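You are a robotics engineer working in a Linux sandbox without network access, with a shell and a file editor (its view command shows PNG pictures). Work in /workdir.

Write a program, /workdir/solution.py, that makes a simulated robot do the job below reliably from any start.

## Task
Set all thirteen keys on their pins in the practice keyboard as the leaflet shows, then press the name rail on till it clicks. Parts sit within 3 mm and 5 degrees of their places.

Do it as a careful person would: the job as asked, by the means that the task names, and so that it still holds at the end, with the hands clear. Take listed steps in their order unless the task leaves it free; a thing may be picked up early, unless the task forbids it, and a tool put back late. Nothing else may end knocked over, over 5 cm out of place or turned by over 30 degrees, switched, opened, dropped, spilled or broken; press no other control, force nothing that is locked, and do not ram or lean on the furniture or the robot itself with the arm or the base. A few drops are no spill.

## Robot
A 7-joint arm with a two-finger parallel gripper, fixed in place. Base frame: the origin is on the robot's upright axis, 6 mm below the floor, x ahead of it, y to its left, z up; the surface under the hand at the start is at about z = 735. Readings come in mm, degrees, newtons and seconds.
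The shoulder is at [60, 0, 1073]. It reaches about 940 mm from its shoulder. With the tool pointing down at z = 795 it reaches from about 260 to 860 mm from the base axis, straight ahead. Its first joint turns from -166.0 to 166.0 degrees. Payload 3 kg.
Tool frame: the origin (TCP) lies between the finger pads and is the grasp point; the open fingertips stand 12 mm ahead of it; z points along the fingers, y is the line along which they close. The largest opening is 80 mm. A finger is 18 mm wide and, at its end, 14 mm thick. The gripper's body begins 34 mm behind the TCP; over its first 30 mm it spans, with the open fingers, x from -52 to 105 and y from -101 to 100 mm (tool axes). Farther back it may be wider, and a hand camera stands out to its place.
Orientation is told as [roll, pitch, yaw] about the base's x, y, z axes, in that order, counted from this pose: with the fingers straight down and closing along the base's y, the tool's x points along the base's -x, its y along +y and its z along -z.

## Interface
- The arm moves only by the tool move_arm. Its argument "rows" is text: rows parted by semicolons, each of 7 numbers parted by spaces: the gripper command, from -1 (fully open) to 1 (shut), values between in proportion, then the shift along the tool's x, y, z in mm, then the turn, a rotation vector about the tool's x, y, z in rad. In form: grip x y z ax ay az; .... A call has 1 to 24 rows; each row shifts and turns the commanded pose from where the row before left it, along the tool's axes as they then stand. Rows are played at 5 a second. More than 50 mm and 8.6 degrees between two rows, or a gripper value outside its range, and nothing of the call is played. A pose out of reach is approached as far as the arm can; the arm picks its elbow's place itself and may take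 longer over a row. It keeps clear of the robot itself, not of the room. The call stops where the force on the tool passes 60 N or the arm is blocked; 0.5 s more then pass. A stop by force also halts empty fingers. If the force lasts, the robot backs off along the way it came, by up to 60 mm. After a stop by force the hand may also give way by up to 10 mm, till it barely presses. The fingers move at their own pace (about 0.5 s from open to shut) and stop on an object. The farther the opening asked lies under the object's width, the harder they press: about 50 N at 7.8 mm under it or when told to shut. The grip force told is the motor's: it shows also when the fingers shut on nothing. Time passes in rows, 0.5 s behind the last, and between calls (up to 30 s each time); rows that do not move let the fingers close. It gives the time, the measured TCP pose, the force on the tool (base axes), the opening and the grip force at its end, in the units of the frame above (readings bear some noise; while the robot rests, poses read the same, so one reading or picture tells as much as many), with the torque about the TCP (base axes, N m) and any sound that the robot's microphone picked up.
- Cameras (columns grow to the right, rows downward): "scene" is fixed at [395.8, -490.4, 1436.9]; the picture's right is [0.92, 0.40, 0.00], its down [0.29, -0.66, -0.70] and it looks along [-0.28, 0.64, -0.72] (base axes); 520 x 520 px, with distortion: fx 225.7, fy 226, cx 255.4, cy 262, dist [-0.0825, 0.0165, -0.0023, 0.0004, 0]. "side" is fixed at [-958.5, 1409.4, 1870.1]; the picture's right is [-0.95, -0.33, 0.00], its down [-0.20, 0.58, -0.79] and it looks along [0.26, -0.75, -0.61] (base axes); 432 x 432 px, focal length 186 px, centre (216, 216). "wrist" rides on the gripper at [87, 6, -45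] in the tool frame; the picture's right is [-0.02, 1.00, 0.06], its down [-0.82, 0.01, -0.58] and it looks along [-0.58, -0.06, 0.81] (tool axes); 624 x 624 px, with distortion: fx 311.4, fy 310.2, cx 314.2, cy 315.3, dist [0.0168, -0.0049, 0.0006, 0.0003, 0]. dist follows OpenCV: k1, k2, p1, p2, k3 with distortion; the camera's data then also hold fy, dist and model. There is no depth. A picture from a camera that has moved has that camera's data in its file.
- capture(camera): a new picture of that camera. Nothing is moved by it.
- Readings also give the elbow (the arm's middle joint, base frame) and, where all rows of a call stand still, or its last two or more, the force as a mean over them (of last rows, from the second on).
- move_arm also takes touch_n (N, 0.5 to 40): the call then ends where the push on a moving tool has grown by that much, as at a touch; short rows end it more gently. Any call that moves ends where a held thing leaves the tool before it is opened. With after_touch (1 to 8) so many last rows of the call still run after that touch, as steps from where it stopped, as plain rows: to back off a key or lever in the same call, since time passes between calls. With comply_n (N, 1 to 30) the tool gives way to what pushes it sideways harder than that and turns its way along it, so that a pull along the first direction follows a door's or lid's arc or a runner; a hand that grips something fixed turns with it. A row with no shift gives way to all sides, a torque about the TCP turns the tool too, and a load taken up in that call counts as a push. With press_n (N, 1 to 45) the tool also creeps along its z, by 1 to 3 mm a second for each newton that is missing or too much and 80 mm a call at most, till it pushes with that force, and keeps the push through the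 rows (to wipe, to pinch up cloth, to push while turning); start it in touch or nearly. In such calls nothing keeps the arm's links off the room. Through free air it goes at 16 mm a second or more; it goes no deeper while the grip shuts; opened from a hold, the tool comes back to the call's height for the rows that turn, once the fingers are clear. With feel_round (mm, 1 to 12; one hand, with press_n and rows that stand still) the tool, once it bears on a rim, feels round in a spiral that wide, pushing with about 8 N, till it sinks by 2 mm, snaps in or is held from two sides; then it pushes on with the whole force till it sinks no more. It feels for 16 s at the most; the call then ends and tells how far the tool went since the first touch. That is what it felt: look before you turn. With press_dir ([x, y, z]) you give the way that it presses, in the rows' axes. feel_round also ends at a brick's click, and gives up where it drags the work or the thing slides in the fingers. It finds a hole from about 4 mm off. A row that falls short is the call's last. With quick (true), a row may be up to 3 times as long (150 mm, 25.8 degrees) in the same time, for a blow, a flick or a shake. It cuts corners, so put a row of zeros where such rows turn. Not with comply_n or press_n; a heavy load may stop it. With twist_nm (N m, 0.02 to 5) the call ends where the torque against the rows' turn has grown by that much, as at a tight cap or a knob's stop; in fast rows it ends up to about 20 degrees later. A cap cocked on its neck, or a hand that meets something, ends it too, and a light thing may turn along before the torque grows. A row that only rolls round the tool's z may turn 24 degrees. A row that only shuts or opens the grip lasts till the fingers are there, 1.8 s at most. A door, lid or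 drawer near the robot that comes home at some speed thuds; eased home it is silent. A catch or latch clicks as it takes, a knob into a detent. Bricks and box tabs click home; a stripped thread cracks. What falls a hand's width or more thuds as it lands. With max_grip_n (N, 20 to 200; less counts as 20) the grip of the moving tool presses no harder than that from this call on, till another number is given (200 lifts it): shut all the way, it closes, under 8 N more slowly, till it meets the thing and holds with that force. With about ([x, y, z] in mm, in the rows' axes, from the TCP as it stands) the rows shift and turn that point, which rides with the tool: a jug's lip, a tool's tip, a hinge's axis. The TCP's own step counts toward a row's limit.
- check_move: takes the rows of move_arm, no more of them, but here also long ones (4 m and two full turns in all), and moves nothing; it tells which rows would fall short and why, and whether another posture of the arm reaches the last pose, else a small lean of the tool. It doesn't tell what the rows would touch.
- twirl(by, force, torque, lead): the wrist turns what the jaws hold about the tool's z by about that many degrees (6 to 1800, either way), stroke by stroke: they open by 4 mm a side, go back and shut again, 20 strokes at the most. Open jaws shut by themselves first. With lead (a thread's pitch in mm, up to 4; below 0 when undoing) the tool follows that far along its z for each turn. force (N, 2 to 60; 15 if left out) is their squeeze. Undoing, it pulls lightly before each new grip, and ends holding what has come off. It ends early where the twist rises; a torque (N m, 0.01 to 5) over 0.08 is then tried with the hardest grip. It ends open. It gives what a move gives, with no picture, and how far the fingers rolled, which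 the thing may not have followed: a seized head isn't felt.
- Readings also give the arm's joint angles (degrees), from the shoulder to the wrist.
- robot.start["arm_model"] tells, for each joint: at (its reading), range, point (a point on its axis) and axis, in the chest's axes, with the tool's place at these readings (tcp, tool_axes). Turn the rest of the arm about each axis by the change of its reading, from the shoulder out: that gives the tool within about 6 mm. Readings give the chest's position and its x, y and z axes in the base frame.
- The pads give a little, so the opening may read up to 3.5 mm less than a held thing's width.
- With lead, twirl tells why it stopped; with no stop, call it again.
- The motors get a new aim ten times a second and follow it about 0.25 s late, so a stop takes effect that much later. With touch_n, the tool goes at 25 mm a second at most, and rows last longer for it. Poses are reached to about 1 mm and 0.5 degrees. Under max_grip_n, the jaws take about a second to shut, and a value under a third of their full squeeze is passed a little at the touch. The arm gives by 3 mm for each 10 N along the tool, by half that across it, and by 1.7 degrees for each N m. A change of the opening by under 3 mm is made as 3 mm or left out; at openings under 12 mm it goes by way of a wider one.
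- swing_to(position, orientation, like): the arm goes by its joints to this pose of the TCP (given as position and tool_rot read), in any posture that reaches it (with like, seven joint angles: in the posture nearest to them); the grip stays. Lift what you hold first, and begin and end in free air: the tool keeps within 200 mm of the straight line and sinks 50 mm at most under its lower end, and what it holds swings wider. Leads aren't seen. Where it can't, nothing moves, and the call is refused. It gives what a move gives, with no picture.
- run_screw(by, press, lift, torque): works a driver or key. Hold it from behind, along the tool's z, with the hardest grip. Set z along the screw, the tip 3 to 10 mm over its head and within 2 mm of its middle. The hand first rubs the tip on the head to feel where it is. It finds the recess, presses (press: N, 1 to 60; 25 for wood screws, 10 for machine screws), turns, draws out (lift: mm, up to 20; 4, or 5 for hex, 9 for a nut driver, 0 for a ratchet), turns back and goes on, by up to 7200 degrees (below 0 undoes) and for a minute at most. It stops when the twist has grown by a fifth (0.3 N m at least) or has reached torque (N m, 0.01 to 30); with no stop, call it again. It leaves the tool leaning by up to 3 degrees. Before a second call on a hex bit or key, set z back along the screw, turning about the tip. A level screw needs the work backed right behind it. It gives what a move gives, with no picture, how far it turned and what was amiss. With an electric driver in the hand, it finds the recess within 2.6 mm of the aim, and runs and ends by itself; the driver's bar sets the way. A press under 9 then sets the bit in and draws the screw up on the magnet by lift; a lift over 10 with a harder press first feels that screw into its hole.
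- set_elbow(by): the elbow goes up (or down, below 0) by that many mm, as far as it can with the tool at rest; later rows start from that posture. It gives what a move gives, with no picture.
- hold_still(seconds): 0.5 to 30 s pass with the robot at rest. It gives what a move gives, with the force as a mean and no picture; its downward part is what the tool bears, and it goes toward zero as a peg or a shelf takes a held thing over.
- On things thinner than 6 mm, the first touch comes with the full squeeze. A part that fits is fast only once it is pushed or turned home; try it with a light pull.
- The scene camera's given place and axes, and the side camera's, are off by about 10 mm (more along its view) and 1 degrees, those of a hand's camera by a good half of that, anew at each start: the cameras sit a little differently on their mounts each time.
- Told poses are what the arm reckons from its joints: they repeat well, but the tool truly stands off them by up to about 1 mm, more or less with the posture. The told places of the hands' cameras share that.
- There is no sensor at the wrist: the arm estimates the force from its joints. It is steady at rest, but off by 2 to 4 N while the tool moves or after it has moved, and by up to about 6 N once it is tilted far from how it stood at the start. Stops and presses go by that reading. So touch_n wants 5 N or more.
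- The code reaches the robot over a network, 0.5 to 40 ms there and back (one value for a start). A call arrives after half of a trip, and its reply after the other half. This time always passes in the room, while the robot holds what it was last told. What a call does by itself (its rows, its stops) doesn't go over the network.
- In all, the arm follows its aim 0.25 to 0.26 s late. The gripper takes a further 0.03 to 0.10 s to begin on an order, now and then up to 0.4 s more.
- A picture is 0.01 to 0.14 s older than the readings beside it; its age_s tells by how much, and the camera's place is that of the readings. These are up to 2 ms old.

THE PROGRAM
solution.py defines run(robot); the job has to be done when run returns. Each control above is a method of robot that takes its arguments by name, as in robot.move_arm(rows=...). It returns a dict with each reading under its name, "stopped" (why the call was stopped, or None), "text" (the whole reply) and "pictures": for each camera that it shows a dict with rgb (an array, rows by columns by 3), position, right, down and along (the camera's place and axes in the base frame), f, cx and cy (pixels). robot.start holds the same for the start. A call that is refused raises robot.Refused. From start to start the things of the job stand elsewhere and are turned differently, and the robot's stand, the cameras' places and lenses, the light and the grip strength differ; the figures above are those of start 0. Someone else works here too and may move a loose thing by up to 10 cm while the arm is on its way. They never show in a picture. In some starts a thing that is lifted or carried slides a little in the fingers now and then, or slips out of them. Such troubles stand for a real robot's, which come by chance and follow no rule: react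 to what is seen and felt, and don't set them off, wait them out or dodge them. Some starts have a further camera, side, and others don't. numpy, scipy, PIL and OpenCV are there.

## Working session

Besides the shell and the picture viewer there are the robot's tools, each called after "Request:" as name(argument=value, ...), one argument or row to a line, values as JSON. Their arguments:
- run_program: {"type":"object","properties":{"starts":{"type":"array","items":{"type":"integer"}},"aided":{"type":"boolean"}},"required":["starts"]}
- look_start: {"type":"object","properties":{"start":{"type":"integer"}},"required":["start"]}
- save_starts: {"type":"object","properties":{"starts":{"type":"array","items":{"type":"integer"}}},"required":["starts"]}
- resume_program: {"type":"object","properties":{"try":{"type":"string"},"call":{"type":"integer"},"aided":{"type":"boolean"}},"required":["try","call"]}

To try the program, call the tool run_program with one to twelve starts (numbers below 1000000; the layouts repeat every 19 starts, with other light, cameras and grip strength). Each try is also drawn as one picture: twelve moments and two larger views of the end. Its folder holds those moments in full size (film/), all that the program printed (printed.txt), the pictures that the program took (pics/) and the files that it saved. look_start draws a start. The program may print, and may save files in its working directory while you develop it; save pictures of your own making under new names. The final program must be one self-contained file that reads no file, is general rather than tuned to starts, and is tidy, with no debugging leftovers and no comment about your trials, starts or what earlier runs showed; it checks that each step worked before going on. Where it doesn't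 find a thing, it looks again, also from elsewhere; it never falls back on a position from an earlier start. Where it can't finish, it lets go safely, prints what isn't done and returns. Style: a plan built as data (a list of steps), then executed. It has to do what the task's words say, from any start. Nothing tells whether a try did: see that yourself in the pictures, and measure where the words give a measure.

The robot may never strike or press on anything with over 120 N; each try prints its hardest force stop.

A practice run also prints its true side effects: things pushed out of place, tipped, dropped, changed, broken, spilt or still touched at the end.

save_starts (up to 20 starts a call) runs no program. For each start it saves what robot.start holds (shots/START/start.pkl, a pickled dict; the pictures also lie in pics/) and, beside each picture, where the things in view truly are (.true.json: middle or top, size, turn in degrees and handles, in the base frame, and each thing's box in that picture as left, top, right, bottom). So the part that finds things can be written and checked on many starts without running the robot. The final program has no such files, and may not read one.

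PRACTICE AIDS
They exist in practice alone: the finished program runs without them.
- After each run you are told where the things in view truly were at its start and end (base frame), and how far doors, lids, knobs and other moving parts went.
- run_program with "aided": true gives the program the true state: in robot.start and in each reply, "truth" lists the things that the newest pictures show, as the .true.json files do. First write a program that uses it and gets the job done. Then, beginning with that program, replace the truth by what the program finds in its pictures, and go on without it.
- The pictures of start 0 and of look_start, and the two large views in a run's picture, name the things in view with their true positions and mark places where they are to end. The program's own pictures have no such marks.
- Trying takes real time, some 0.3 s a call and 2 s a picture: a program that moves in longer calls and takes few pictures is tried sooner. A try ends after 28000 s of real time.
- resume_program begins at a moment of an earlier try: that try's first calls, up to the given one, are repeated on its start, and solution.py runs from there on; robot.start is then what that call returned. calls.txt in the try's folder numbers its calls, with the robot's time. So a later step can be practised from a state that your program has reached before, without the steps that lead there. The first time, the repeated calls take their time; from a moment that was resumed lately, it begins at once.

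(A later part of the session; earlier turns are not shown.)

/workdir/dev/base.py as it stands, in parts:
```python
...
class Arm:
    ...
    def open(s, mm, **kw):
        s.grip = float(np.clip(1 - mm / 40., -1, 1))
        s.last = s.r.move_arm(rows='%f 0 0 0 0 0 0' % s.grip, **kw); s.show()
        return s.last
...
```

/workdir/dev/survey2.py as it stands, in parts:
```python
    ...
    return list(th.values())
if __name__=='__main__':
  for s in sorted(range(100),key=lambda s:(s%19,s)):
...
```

```bash
cd /workdir; cat > dev/meas.py <<'E'
import pickle,numpy as np,cv2
from scipy.spatial.transform import Rotation as Rot
from scipy.optimize import least_squares
np.set_printoptions(suppress=True,precision=2,linewidth=160)
def T_(R,p):
    T=np.eye(4);T[:3,:3]=R;T[:3,3]=p;return T
def se3(v): return T_(Rot.from_rotvec(v[3:]).as_matrix(),v[:3])
def ap(T,P): return np.asarray(P,float)@T[:3,:3].T+T[:3,3]
class V:
    def __init__(s,f):
        d=pickle.load(open(f,'rb'));s.d=d;s.rgb=d['rgb']
        R=Rot.from_matrix(np.c_[d['right'],d['down'],d['along']]).as_matrix()
        s.T0=T_(R,d['position']);s.T=s.T0
        s.K=np.array([[d['f'],0,d['cx']],[0,d['fy'],d['cy']],[0,0,1]]);s.D=np.array(d['dist'],float)
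    def proj(s,P):
        Q=ap(np.linalg.inv(s.T),np.atleast_2d(P))
        return cv2.projectPoints(Q,np.zeros(3),np.zeros(3),s.K,s.D)[0][:,0]
    def ray(s,uv):
        n=cv2.undistortPoints(np.array(uv,float).reshape(-1,1,2),s.K,s.D)[:,0]
        return np.c_[n,np.ones(len(n))]@s.T[:3,:3].T
    def ortho(s,T,x0,x1,y0,y1,z,k):
        X,Y=np.meshgrid(np.arange(x0,x1,1/k),np.arange(y1,y0,-1/k))
        Q=ap(np.linalg.inv(s.T)@T,np.c_[X.ravel(),Y.ravel(),np.full(X.size,z)])
        x,y=Q[:,0]/Q[:,2],Q[:,1]/Q[:,2];r=x*x+y*y;k1,k2,p1,p2,_=s.D;g=1+k1*r+k2*r*r
        u=(x*g+2*p1*x*y+p2*(r+2*x*x))*s.K[0,0]+s.K[0,2];v=(y*g+p1*(r+2*y*y)+2*p2*x*y)*s.K[1,1]+s.K[1,2]
        return cv2.remap(s.rgb,u.reshape(X.shape).astype('f4'),v.reshape(X.shape).astype('f4'),cv2.INTER_CUBIC)
def tri(obs):
    A=np.zeros((3,3));b=np.zeros(3)
    for v,uv in obs:
        d=v.ray(uv)[0];d/=np.linalg.norm(d);M=np.eye(3)-np.outer(d,d);A+=M;b+=M@v.T[:3,3]
    return np.linalg.solve(A,b)
def circle(v,T,c,r,rng):
    a=np.linspace(0,2*np.pi,48,endpoint=False);c=np.array(c,float)
    im=v.rgb.astype('f4')
    for rg in (rng,rng/2,1.5):
        t=np.linspace(-rg,rg,41)
        n=np.c_[np.cos(a),np.sin(a),0*a]
        P=c+n[:,None]*(r+t)[None,:,None]
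        uv=v.proj(ap(T,P.reshape(-1,3))).reshape(48,41,2).astype('f4')
        pr=cv2.remap(im,uv[...,0],uv[...,1],cv2.INTER_CUBIC)
        pr=pr-pr.mean(2,keepdims=True)*0.7
        g=np.linalg.norm(np.gradient(pr,axis=1),axis=2);e=t[g.argmax(1)]
        o=least_squares(lambda x:n[:,:2]@x[:2]+x[2]-e,np.zeros(3),loss='cauchy',f_scale=.3)
        c[:2]+=o.x[:2]
    return c,r+o.x[2],np.median(abs(o.fun))
E
cat > dev/m1.py <<'E'
import sys;sys.path.insert(0,'dev')
from meas import *
vs={i:V(f'runs/002_start0/p{i:02d}.pkl') for i in range(12)}
F=T_(Rot.from_euler('z',-59,degrees=True).as_matrix(),[342,458,744])
k=966/624
def px(x,y): return np.array([623-(x%966+.5)/k+.5,623-(y%966+.5)/k+.5])
clicks={1:[(133,762),(227,760),(318,758),(406,757),(493,755),(577,754),(660,753),(741,752)],
3:[(289,1667),(335,1667),(380,1666),(424,1665),(468,1665),(512,1665),(555,1664),(597,1664)],
4:[(1181,1690),(1249,1689),(1316,1688),(1381,1688),(1445,1687),(1508,1686),(1570,1685),(1631,1685)],
10:[None,(722,1450),(705,1405),(690,1365),(677,1329),(665,1298),(654,1270),(645,1244)],
11:[None,None,None,(1898,1485),(1861,1429),(1830,1381),(1802,1338),(1778,1301)],
5:[None,(852,698),(891,698),(931,698),None,None,None,None]}
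ob=[(i,j,px(*c)) for i,l in clicks.items() for j,c in enumerate(l) if c]
def res(x):
    for v in vs.values(): v.T=v.T0@se3(x[:6]*[1,1,1,.01,.01,.01])
    G=F@se3([x[6],x[7],x[8],0,0,x[9]*.01])
    return np.concatenate([vs[i].proj(ap(G,[(j-3.5)*x[10],0,0]))[0]-uv for i,j,uv in ob]+[x[:3]*.03,x[3:6]*.2])
x=np.r_[np.zeros(6),0,-120,20,0,23]
for it in range(3):
    o=least_squares(res,x);x=o.x;print(x,np.std(o.fun));res(x)
    G=F@se3([x[6],x[7],x[8],0,0,x[9]*.01])
    nb=[]
    for i,j in [(i,j) for i,j,uv in ob if i]+[(0,j) for j in range(8)]:
        c,r,e=circle(vs[i],G,[(j-3.5)*x[10],0,0],7.3,2.5);nb.append((i,j,vs[i].proj(ap(G,c))[0]))
    ob=nb
print(r)
G=F@se3([x[6],0,0,0,0,0])@se3([0,x[7],0,0,0,x[9]*.01])@se3([0,-x[7],0,0,0,0])
pickle.dump((x,G),open('dev/cal0.pkl','wb'))
Gi=np.linalg.inv(G)
def t(name,**k):
    o=[(vs[int(a[1:])],px(*b)) for a,b in k.items()];P=tri(o);print(name,ap(Gi,P),[round(float(np.linalg.norm(v.proj(P)[0]-uv)),1) for v,uv in o])
t('peg R top',v2=(1772,357),v11=(1392,1168),v10=(328,1135),v6=(1030,348))
t('peg L top',v2=(1035,329),v4=(1078,1160),v10=(205,1510))
t('cheek R front outer top',v1=(930,782),v3=(676,1698),v4=(1758,1738))
t('cheek R front inner top',v1=(860,783),v3=(641,1698),v4=(1703,1740))
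t('bal pin C2 top',v1=(653,396),v2=(1704,526),v4=(1639,1346),v11=(1501,1265))
t('front pin C2 top',v1=(718,621),v4=(1641,1597),v3=(603,1603))
t('sharp front pin 1 top',v1=(241,487),v2=(1082,712),v4=(1210,1463),v11=(1752,1686))
t('sharp bal pin 1 top',v1=(288,328),v2=(1184,424),v11=(1414,1685))
t('felt back R',v1=(684,488),v2=(1746,658),v11=(1559,1292))
t('felt front L',v1=(132,692),v4=(1164,1630))
t('backfelt front top R',v2=(1634,337),v1=(622,277),v4=(1646,1103))
def grid(im,x0,x1,y0,y1,k):
    im=np.ascontiguousarray(im[:,:,::-1])
    for x in range(int(np.ceil(x0/10)*10),int(x1),10):
        for y in range(int(np.ceil(y0/10)*10),int(y1),10): cv2.circle(im,(int((x-x0)*k),int((y1-y)*k)),1,(255,255,0),-1)
        cv2.putText(im,str(x),(int((x-x0)*k)-8,10),0,.33,(0,255,255))
    for y in range(int(np.ceil(y0/10)*10),int(y1),10): cv2.putText(im,str(y),(0,int((y1-y)*k)+3),0,.33,(0,255,255))
    return im
cv2.imwrite('v1.png',np.hstack([grid(vs[3].ortho(G,-120,120,-140,140,z,3.5),-120,120,-140,140,3.5) for z in (22,52)]))
E
python3 dev/m1.py
```

```text
[   0.23   -0.37   -6.53    0.35   -0.1    -0.8     1.16 -121.14   31.01    0.55   22.24] 0.2990792429038082
[   0.29   -0.69   -6.76    0.23   -0.08   -0.81    1.06 -121.16   30.89    0.65   22.24] 0.17867633037772057
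[   0.29   -0.67   -6.74    0.24   -0.07   -0.8     1.05 -121.15   30.87    0.65   22.23] 0.18675696646431253
6.7287925358438745
peg R top [99.31 41.39 66.98] [1.5, 1.0, 0.5, 0.7]
peg L top [-100.19   41.37   66.64] [0.4, 1.3, 2.0]
cheek R front outer top [ 109.02 -129.65   51.4 ] [2.1, 0.6, 0.5]
cheek R front inner top [  91.51 -129.61   51.92] [0.7, 0.8, 1.2]
bal pin C2 top [78.04 -0.61 42.94] [0.8, 1.1, 0.5, 0.7]
front pin C2 top [ 78.38 -88.75  38.94] [0.8, 0.3, 0.3]
sharp front pin 1 top [-69.37 -44.86  39.29] [0.8, 1.6, 1.2, 0.1]
sharp bal pin 1 top [-68.79  31.06  42.94] [0.8, 0.4, 1.1]
felt back R [ 90.44 -30.74  22.73] [0.2, 0.3, 0.1]
felt front L [ -88.69 -103.59   23.13] [0.2, 0.2]
backfelt front top R [ 92.3  107.36  23.83] [4.4, 1.9, 2.7]
```

View /workdir/v1.png

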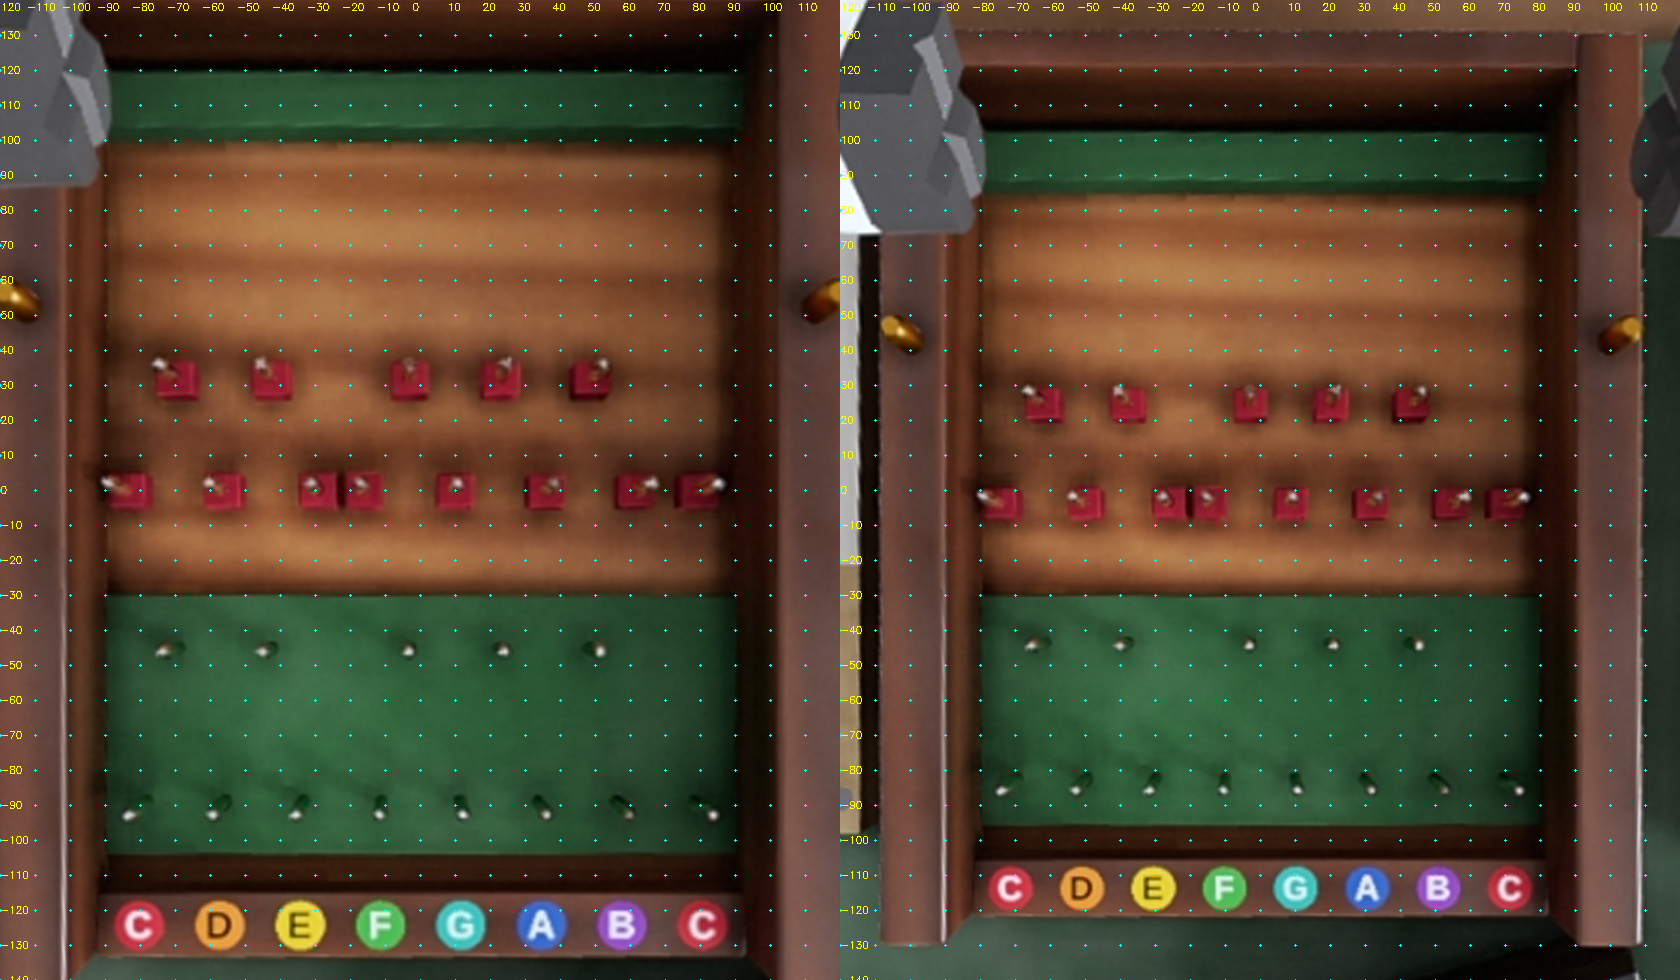

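```bash
cd /workdir; cat > dev/m2.py <<'E'
import sys;sys.path.insert(0,'dev')
from meas import *
vs={i:V(f'runs/002_start0/p{i:02d}.pkl') for i in range(12)}
x,G=pickle.load(open('dev/cal0.pkl','rb'))
for v in vs.values(): v.T=v.T0@se3(x[:6]*[1,1,1,.01,.01,.01])
def grid(im,x0,x1,y0,y1,k):
    im=np.ascontiguousarray((255*(im[:,:,::-1]/255.)**.6).astype('u1'))
    for x in range(int(np.ceil(x0/10)*10),int(x1),10):
        for y in range(int(np.ceil(y0/10)*10),int(y1),10): cv2.circle(im,(int((x-x0)*k),int((y1-y)*k)),1,(255,0,0),-1)
        cv2.putText(im,str(x),(int((x-x0)*k)-8,10),0,.33,(0,0,255))
    for y in range(int(np.ceil(y0/10)*10),int(y1),10): cv2.putText(im,str(y),(0,int((y1-y)*k)+3),0,.33,(0,0,255))
    return im
K=T_(Rot.from_euler('z',-55,degrees=True).as_matrix(),[495,251,744])
a=grid(vs[6].ortho(K,-80,160,-125,125,20.6,4),-80,160,-125,125,4)
v=vs[3];Tt=T_(v.d['R'],v.d['tcp'])@T_(np.array([[0,0,1],[-1,0,0],[0,-1,0.]]),[0,0,0])
b=grid(v.ortho(Tt,-85,-25,-20,42.5,9,8),-85,-25,-20,42.5,8)
c=grid(v.ortho(Tt,25,85,-20,42.5,9,8),25,85,-20,42.5,8)
cv2.imwrite('v1.png',np.hstack([a,np.vstack([b,c])]))
E
python3 dev/m2.py
```

```text
(no output)
```

View /workdir/v1.png

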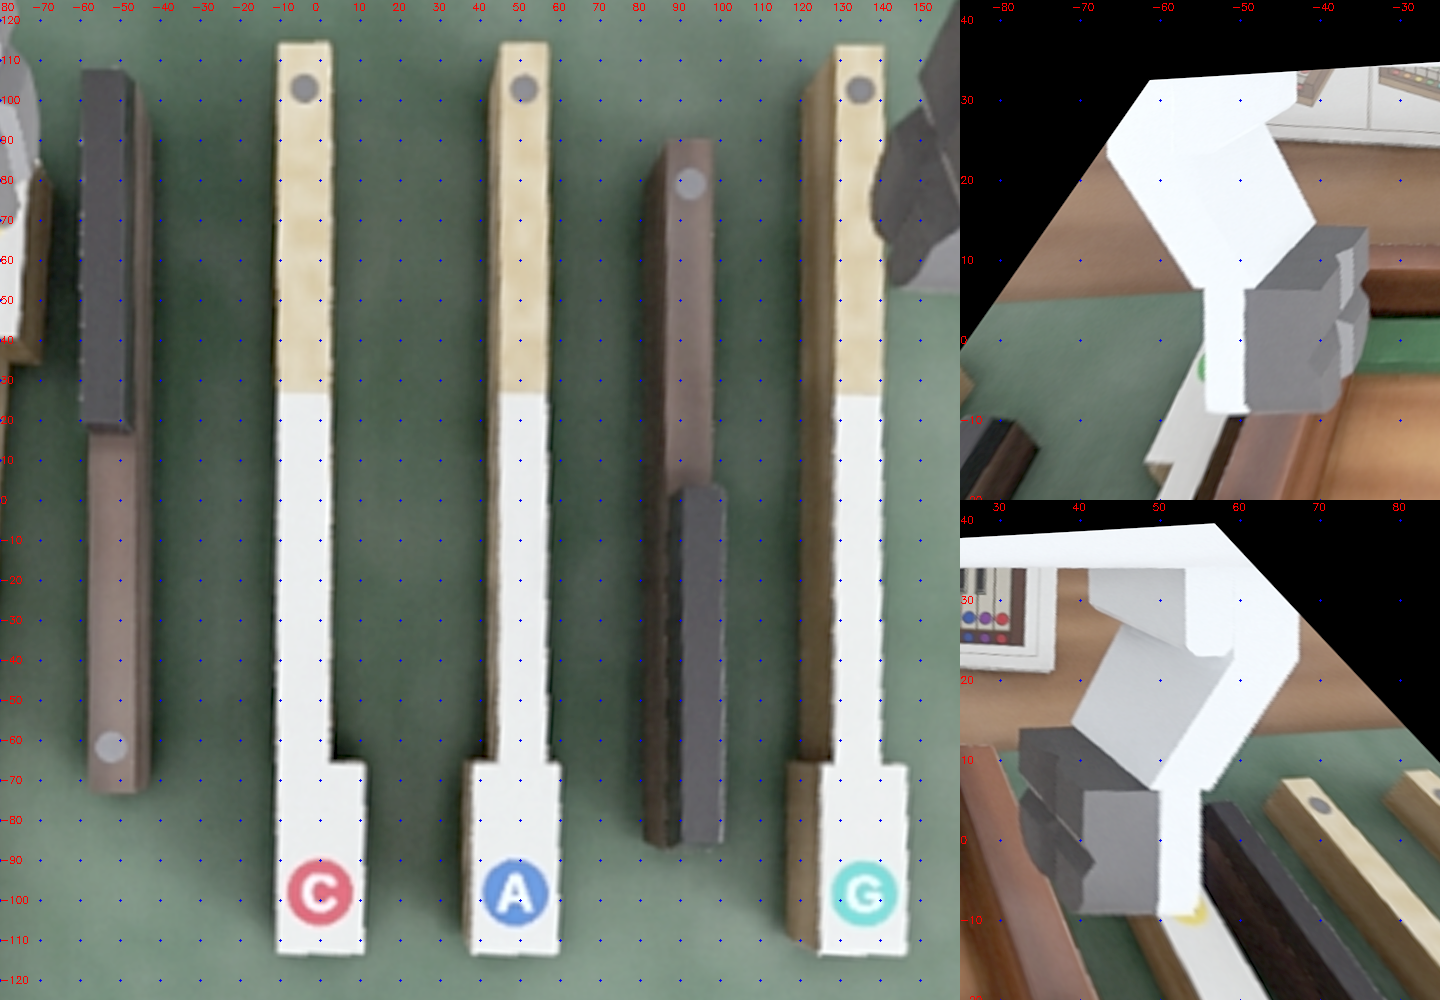

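```bash
cd /workdir; mkdir -p src; cat > src/a_geo.py <<'E'
"""Assembles the practice keyboard: thirteen keys on their pins, then the name rail.

Every thing is a model made of boxes, which is fitted to the edges in the wrist
camera's pictures. Lengths are in mm, angles in degrees, poses are 4x4 matrices.
"""
import itertools

import cv2
import numpy as np
from scipy.optimize import linear_sum_assignment
from scipy.spatial.transform import Rotation

UP = np.array([0.0, 0.0, 1.0])


# ---------------------------------------------------------------- poses

def pose(axes=np.eye(3), place=(0, 0, 0)):
    T = np.eye(4)
    T[:3, :3], T[:3, 3] = axes, place
    return T


def shift(x=0.0, y=0.0, z=0.0):
    return pose(place=(x, y, z))


def turn(x=0.0, y=0.0, z=0.0):
    """The pose turned by this rotation vector."""
    return pose(cv2.Rodrigues(np.radians([x, y, z]))[0])


def twist(v):
    return shift(*v[:3]) @ turn(*v[3:6])


def twist_of(T):
    return np.r_[T[:3, 3], Rotation.from_matrix(T[:3, :3]).as_rotvec(degrees=True)]


def inverse(T):
    return pose(T[:3, :3].T, -T[:3, 3] @ T[:3, :3])


def apply(T, points):
    return np.asarray(points) @ T[:3, :3].T + T[:3, 3]


def unit(v):
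    return v / (np.linalg.norm(v, axis=-1, keepdims=True) + 1e-12)


def heading(v):
    return float(np.degrees(np.arctan2(v[1], v[0])))


def wrap(angle):
    return (angle + 180.0) % 360.0 - 180.0


def angle_between(a, b):
    return float(np.degrees(np.arccos(np.clip(unit(a) @ unit(b), -1, 1))))


def spaced(low, high, step):
    """The middles of equal pieces, none longer than step, of a span."""
    count = max(1, int(np.ceil((high - low) / step)))
    return low + (np.arange(count) + 0.5) * (high - low) / count


def lattice(*axes):
    return np.stack(np.meshgrid(*axes, indexing="ij"), -1).reshape(-1, len(axes))


# ---------------------------------------------------------------- shapes

class Shape:
    """Painted boxes (paint, x0, x1, y0, y1, z0, z1) with level discs (paint, x, y, z, radius)."""

    def __init__(self, boxes, discs=(), scale=1.0):
        self.paints = [box[0] for box in boxes]
        spans = scale * np.array([box[1:] for box in boxes], float).reshape(-1, 3, 2)
        self.low, self.high = spans.min(2), spans.max(2)
        self.discs = [(paint, scale * np.array(at), scale * r) for paint, *at, r in discs]
        self.corners = np.concatenate([lattice(*span) for span in spans])
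        self.least, self.most = self.low.min(0), self.high.max(0)
        self.size = self.most - self.least
        self._edges = {}

    def paint_at(self, points):
        """A number for the paint of the box round each point, -1 in the air."""
        inside = ((points[:, None] > self.low) & (points[:, None] < self.high)).all(2)
        numbers = np.array([self.paints.index(paint) for paint in self.paints])
        return np.where(inside.any(1), numbers[inside.argmax(1)], -1)

    def edges(self, step):
        """Points along all that shows as an edge: places, directions and the edge's number."""
        if step not in self._edges:
            runs = [run for box in range(len(self.low)) for run in self._box_edges(box, step)]
            for _, middle, radius in self.discs:
                a = spaced(0, 2 * np.pi, min(step / radius / 2, 0.8))
                out = np.c_[np.cos(a), np.sin(a), 0 * a]
                runs.append((middle + radius * out, np.cross(UP, out)))
            places, ways = (np.concatenate(column) for column in zip(*runs))
            numbers = np.repeat(np.arange(len(runs)), [len(run[0]) for run in runs])
            self._edges[step] = places, ways, numbers
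        return self._edges[step]

    def _box_edges(self, box, step):
        low, high = self.low[box], self.high[box]
        for axis, i, j in itertools.product(range(3), (0, 1), (0, 1)):
            way, u, v = np.roll(np.eye(3), -axis, 0)
            along = spaced(low[axis], high[axis], min(step, (high - low)[axis] / 2.9))
            places = np.outer(along, way) + u * (low, high)[i] + v * (low, high)[j]
            around = np.array([self.paint_at(places + 0.05 * (a * u + b * v))
                               for a in (-1, 1) for b in (-1, 1)])
            filled = (around >= 0).sum(0)
            mixed = np.where(around >= 0, around, 99).min(0) != around.max(0)
            shows = (filled % 2 == 1) | ((filled == 2) & mixed)
            if (high - low)[axis] > 4 and shows.any():
                yield places[shows], np.tile(way, (shows.sum(), 1))

    def distance(self, points):
        """How far each point is from the shape, below 0 inside it."""
        out = np.maximum(self.low - points[:, None], points[:, None] - self.high)
        return (np.linalg.norm(np.maximum(out, 0), axis=2) + np.minimum(out.max(2), 0)).min(1)

    def hides(self, eye, points, grown):
        """Which points the shape, grown by so much, hides from the eye."""
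        ray = points - eye
        ray = np.where(np.abs(ray) < 1e-6, 1e-6, ray).T[:, None]
        a = (self.low - grown - eye).T[:, :, None] / ray
        b = (self.high + grown - eye).T[:, :, None] / ray
        enters, leaves = np.minimum(a, b).max(0), np.maximum(a, b).min(0)
        return ((enters < leaves) & (enters < 1) & (leaves > 0)).any(0)


class Body:
    """A named shape at a pose."""

    def __init__(self, name, shape, T):
        self.name, self.shape, self.T = name, shape, T

    def at(self, T):
        return Body(self.name, self.shape, T)

    @property
    def place(self):
        return self.T[:3, 3]

    @property
    def corners(self):
        return apply(self.T, self.shape.corners)

    def distance(self, points):
        return self.shape.distance(apply(inverse(self.T), points))

    def hides(self, eye, points, grown=-0.05):
        back = inverse(self.T)
        return self.shape.hides(apply(back, eye), apply(back, points), grown)
E
cat > src/c_view.py <<'E'


# ---------------------------------------------------------------- pictures

def read_image(image, pixels):
    """The image's values at pixel places, given in an array of any shape."""
    flat = pixels.reshape(-1, 2).astype(np.float32)
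    rows = np.resize(flat, (len(flat) // 256 + 1, 256, 2))
    values = cv2.remap(image, rows, None, cv2.INTER_LINEAR, borderMode=cv2.BORDER_REPLICATE)
    return values.reshape(-1, 3)[:len(flat)].reshape(*pixels.shape[:-1], 3)


class Mount:
    """How a camera truly sits against its told pose."""

    def __init__(self):
        self.error = np.eye(4)


class View:
    """A picture with its camera. covers are the bodies at the hand that block the view."""

    def __init__(self, picture, mount, tool=None, covers=()):
        axes = np.c_[picture["right"], picture["down"], picture["along"]]
        self.told = pose(Rotation.from_matrix(axes).as_matrix(), picture["position"])
        self.mount, self.tool, self.covers = mount, tool, list(covers)
        self.focal = np.array([picture["f"], picture.get("fy", picture["f"])], float)
        self.centre = np.array([picture["cx"], picture["cy"]], float)
        self.lens = np.array(picture.get("dist", np.zeros(5)), float)
        self.image = np.asarray(picture["rgb"], np.float32)

    @property
    def T(self):
        return self.told @ self.mount.error

    @property
    def eye(self):
        return self.T[:3, 3]

    def project(self, points):
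        local = apply(inverse(self.T), points)
        depth = np.maximum(local[..., 2], 1e-3)
        x, y = np.clip(local[..., 0] / depth, -2, 2), np.clip(local[..., 1] / depth, -2, 2)
        k1, k2, p1, p2, k3 = self.lens[:5]
        r = np.minimum(x * x + y * y, 4)
        gain = 1 + r * (k1 + r * (k2 + r * k3))
        bent = np.stack([x * gain + 2 * p1 * x * y + p2 * (r + 2 * x * x),
                         y * gain + 2 * p2 * x * y + p1 * (r + 2 * y * y)], -1)
        return bent * self.focal + self.centre

    def rays(self, pixels):
        bent = (np.reshape(pixels, (-1, 1, 2)) - self.centre) / self.focal
        flat = cv2.undistortPoints(bent, np.eye(3), self.lens)[:, 0]
        return unit(np.c_[flat, np.ones(len(flat))]) @ self.T[:3, :3].T

    def frames(self, pixels, border=4):
        return ((pixels > border) & (pixels < np.array(self.image.shape[1::-1]) - 1 - border)).all(-1)

    def sees(self, points, bodies=()):
        """Which points lie in the picture, hidden neither by the hand nor by these bodies."""
        seen, eye = self.frames(self.project(points)), self.eye
        for body in self.covers:
            seen[seen] = ~body.hides(eye, points[seen], grown=1.5)
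        for body in bodies:
            seen[seen] = ~body.hides(eye, points[seen])
        return seen

    def colours(self, points):
        return read_image(self.image, self.project(points))

    def edge_normals(self, places, ways):
        pixels = self.project(places)
        along = unit(self.project(places + 0.5 * ways) - pixels)
        return pixels, along[..., ::-1] * [-1, 1]

    def nearest_edges(self, pixels, normals, reach):
        """For each pixel the way along its normal to a clear edge, and how clear that is (0 to 1)."""
        steps = np.arange(-np.ceil(reach.max()) - 2, np.ceil(reach.max()) + 2.1, 0.5)
        line = pixels[:, None] + steps[:, None] * normals[:, None]
        side = (normals[:, ::-1] * [-1, 1])[:, None]
        profile = sum(read_image(self.image, line + k * side) for k in (-2, -1, 0, 1, 2)) / 5
        slope = profile[:, 4:] + profile[:, 3:-1] - profile[:, 1:-3] - profile[:, :-4]
        slope, steps = np.linalg.norm(slope, axis=2), steps[3:-3]
        before, peak, after = slope[:, :-2], slope[:, 1:-1], slope[:, 2:]
        contrast = peak / (30 + np.linalg.norm(profile[:, 3:-3], axis=2))
        clear = contrast ** 2 / (contrast ** 2 + 0.2 ** 2) * ((peak >= before) & (peak > after))
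        near = np.maximum(1 - (steps / (reach[:, None] + 0.5)) ** 2, 0)
        pick = np.arange(len(pixels)), (clear * contrast ** 0.3 * near ** 2).argmax(1)
        fine = 0.25 * (after - before)[pick] / np.maximum((2 * peak - before - after)[pick], 1e-6)
        return steps[pick[1]] + np.clip(fine, -0.25, 0.25), clear[pick] * (near[pick] > 0)
E
cat > dev/m3.py <<'E'
import pickle,sys
exec(open('src/a_geo.py').read()); exec(open('src/c_view.py').read())
np.set_printoptions(suppress=True,precision=2,linewidth=170)
def hand(op):
    h=op/2;b=[('h',-31,24,-103,103,-100,-34)]
    for s in(-1,1): b+=[('f',-9,9,s*h,s*(h+15),-6,12),('f',-10,10,s*(h+6),s*(h+22),-14,-4),('f',-11,11,s*(h+2),s*(h+28),-34,-13)]
    return Shape(b)
G=dict(pitch=22.23,dy=-121.15,dz=31,dr=6.73,ci=91.3,co=108.6,cz=51.8,fy=-130,by=130,sy=-112.5,wy=121,wz=51,
 g0=-104,g1=-30.7,gz=22.8,fz=21.5,b0=104,b1=119,bz=27,ry=-.6,sry=31.2,rw=4.7,rz=29.5,
 **{f'r{i}':x for i,x in enumerate([-81.5,-55.5,-29,-15.5,9.7,34.7,60,77.8])},**{f's{i}':x for i,x in enumerate([-68.8,-42,-3,22.2,47.6])})
FIX=['dy']
def frame(g):
    B=[('cheek',s*g['ci'],s*g['co'],g['fy'],g['by'],10,g['cz']) for s in(-1,1)]
    ci=g['ci']
    B+=[('strip',-ci,ci,g['fy'],g['sy'],10,g['dz']-.1),('back',-ci,ci,g['wy'],g['by'],10,g['wz']),('felt',-ci,ci,g['g0'],g['g1'],10,g['gz']),('floor',-ci,ci,g['g1'],g['b0'],10,g['fz']),('felt',-ci,ci,g['b0'],g['b1'],10,g['bz'])]
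    w=g['rw']
    B+=[('red',g[f'r{i}']-w,g[f'r{i}']+w,g['ry']-w,g['ry']+w,g['fz'],g['rz']) for i in range(8)]
    B+=[('red',g[f's{i}']-w,g[f's{i}']+w,g['sry']-w,g['sry']+w,g['fz'],g['rz']) for i in range(5)]
    return Shape(B,[('d',(i-3.5)*g['pitch'],g['dy'],g['dz'],g['dr']) for i in range(8)])
def load(f,m):
    d=pickle.load(open(f,'rb'));T=pose(d['R'],d['tcp'])
    return View(d,m,T,[Body('h',hand(d['opening']),T)])
def dP(fn,g,keys,step):
    P=fn(g).edges(step)[0];out=[]
    for k in keys:
        for e in(1e-4,-1e-4):
            Q=fn({**g,k:g[k]+e}).edges(step)[0]
            if Q.shape==P.shape: break
        out.append((Q-P)/e)
    return np.array(out)
def overlay(v,bodies,k=2,step=2):
    im=cv2.resize((255*(v.image[:,:,::-1]/255)**.7).astype('u1'),None,fx=k,fy=k,interpolation=cv2.INTER_CUBIC)
    for b in bodies:
        P=apply(b.T,b.shape.edges(step)[0]);P=P[v.sees(P,bodies)]
        for u in v.project(P):
            x,y=((u+.5)*k-.5).round().astype(int);im[y,x]=(255,255,0)
    return im[::-1,::-1]
def run(files,T,g,s0=1,intr=False):
    m=Mount();vs=[load(f,m) for f in files];keys=[k for k in g if k not in FIX]
    g={k:v*s0 for k,v in g.items()}
    if 'start0' in files[0]: m.error=twist([.3,-.67,-6.7,.14,-.04,-.46])
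    for it,rg in enumerate([8,8,8,6,6,5,4,3,3,3,2,2,2,1.5,1.5,1,1,1,.8,.8,.8]):
        sh=frame(g);b=Body('f',sh,T);P,W,N=sh.edges(4);D=dP(frame,g,keys,4);X=apply(T,P);Js=[];rs=[];ws=[];per=[]
        for v in vs:
            ok=v.sees(X,[b]);x=X[ok];uv,n=v.edge_normals(x,W[ok]@T[:3,:3].T)
            gr=np.stack([((v.project(x+e*.1)-uv)*n).sum(1)*10 for e in np.eye(3)],1)
            off,w=v.nearest_edges(uv,n,np.maximum(1.5,rg*np.linalg.norm(gr,axis=1)))
            def blk(F): return np.c_[gr@F[:3,:3],np.radians(np.cross(x-F[:3,3],gr)@F[:3,:3])]
            q=(uv-v.centre)/v.focal
            Js.append(np.c_[blk(T),-blk(v.T),np.c_[n,n*q]*intr,np.einsum('kpi,pi->pk',D[:,ok],gr@T[:3,:3])*(it>6)]);rs.append(off);ws.append(w)
            per.append(np.median(abs(off[w>.5])))
        J,r,w=map(np.concatenate,(Js,rs,ws));d=np.zeros(J.shape[1])
        for _ in range(5):
            ww=w/(1+((r-J@d)/(rg*.4))**2)
            H=J.T@(J*ww[:,None])+np.eye(len(d))*.3;d=np.linalg.solve(H,J.T@(ww*r))
        T=T@twist(d[:6]);m.error=m.error@twist(d[6:12])
        for v in vs: v.centre+=d[12:14];v.focal+=d[14:16]
        for k,e in zip(keys,d[16:]): g[k]+=e
    print('frame',twist_of(T),'mount',twist_of(m.error),'med',np.array(per),vs[0].centre,vs[0].focal)
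    s=g['pitch']/22.23
    print('scale',s,' '.join(f'{k}={v/s:.2f}' for k,v in g.items()))
    return vs,Body('f',frame(g),T),m
if __name__=='__main__':
  for intr in (1,0):
    vs,b,m=run([f'runs/003_start4/p{i:02d}.pkl' for i in range(8)],shift(515,127,734)@turn(z=-92),G,271/260,intr)
    vs,b,m=run([f'runs/002_start0/p{i:02d}.pkl' for i in (0,1,2,3,4,5,10,11)],shift(342,458,744)@turn(z=-58.6),G,1,intr)
  cv2.imwrite('v1.png',np.hstack([overlay(vs[1],[b])[200:1100,100:1100],overlay(vs[7],[b])[250:1150,250:]]))
E
python3 dev/m3.py
```

```text
frame [515.38 127.03 725.26  -0.    -0.04 -92.22] mount [-3.73  1.32 -2.66  0.13  0.33  0.27] med [0.19 0.23 0.18 0.2  0.18 0.23 0.24 0.27] [299.75 317.14] [313.86 313.81]
scale 1.039216392643886 pitch=22.23 dy=-121.51 dz=39.10 dr=6.65 ci=89.90 co=108.62 cz=60.84 fy=-130.51 by=130.23 sy=-112.81 wy=119.62 wz=61.42 g0=-103.91 g1=-30.34 gz=31.13 fz=28.40 b0=99.77 b1=115.19 bz=37.22 ry=-0.83 sry=30.36 rw=4.81 rz=36.52 r0=-82.31 r1=-55.42 r2=-28.77 r3=-15.91 r4=9.76 r5=34.96 r6=60.43 r7=77.63 s0=-68.74 s1=-42.19 s2=-2.98 s3=22.48 s4=47.57
frame [342.61 457.67 741.1   -0.13  -0.   -58.57] mount [-0.15 -0.92 -5.35  0.27 -0.18 -0.56] med [0.21 0.3  0.37 0.21 0.23 0.16 0.39 0.36] [312.92 314.05] [310.95 309.59]
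scale 0.9965306620795562 pitch=22.23 dy=-121.57 dz=33.41 dr=6.66 ci=89.99 co=108.70 cz=55.09 fy=-130.56 by=119.76 sy=-112.87 wy=119.61 wz=55.93 g0=-104.00 g1=-30.41 gz=25.61 fz=22.74 b0=100.28 b1=115.60 bz=31.74 ry=-0.88 sry=30.43 rw=4.78 rz=31.04 r0=-82.22 r1=-55.71 r2=-29.00 r3=-15.96 r4=9.55 r5=34.78 r6=60.25 r7=77.48 s0=-69.00 s1=-42.39 s2=-3.37 s3=22.21 s4=47.58
frame [515.56 127.05 725.46   0.04  -0.08 -92.21] mount [-3.69  1.66 -2.69 -0.01  0.4   0.27] med [0.25 0.27 0.21 0.23 0.22 0.28 0.26 0.27] [300.3 318.5] [314.  313.9]
scale 1.0377754689236136 pitch=22.23 dy=-121.68 dz=39.08 dr=6.64 ci=89.94 co=108.68 cz=60.79 fy=-130.66 by=130.12 sy=-113.02 wy=119.64 wz=61.28 g0=-104.12 g1=-30.53 gz=31.03 fz=28.31 b0=106.55 b1=119.97 bz=28.34 ry=-1.01 sry=30.18 rw=4.83 rz=36.36 r0=-82.33 r1=-55.42 r2=-28.78 r3=-15.84 r4=9.86 r5=35.08 r6=60.54 r7=77.77 s0=-68.75 s1=-42.19 s2=-2.88 s3=22.61 s4=47.70
frame [342.67 457.75 741.82   0.02  -0.06 -58.56] mount [ 0.03 -0.72 -5.85  0.11 -0.03 -0.55] med [0.23 0.24 0.37 0.22 0.37 0.3  0.4  0.34] [314.2 315.3] [311.4 310.2]
scale 0.9971573113716571 pitch=22.23 dy=-121.50 dz=32.96 dr=6.66 ci=89.90 co=108.72 cz=54.49 fy=-130.49 by=119.93 sy=-112.79 wy=119.85 wz=55.19 g0=-103.99 g1=-30.44 gz=25.08 fz=21.89 b0=100.03 b1=115.57 bz=30.80 ry=-0.96 sry=30.35 rw=4.77 rz=30.25 r0=-82.07 r1=-55.63 r2=-28.91 r3=-15.87 r4=9.53 r5=34.90 r6=60.37 r7=77.63 s0=-69.02 s1=-42.34 s2=-3.17 s3=22.31 s4=47.75
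```

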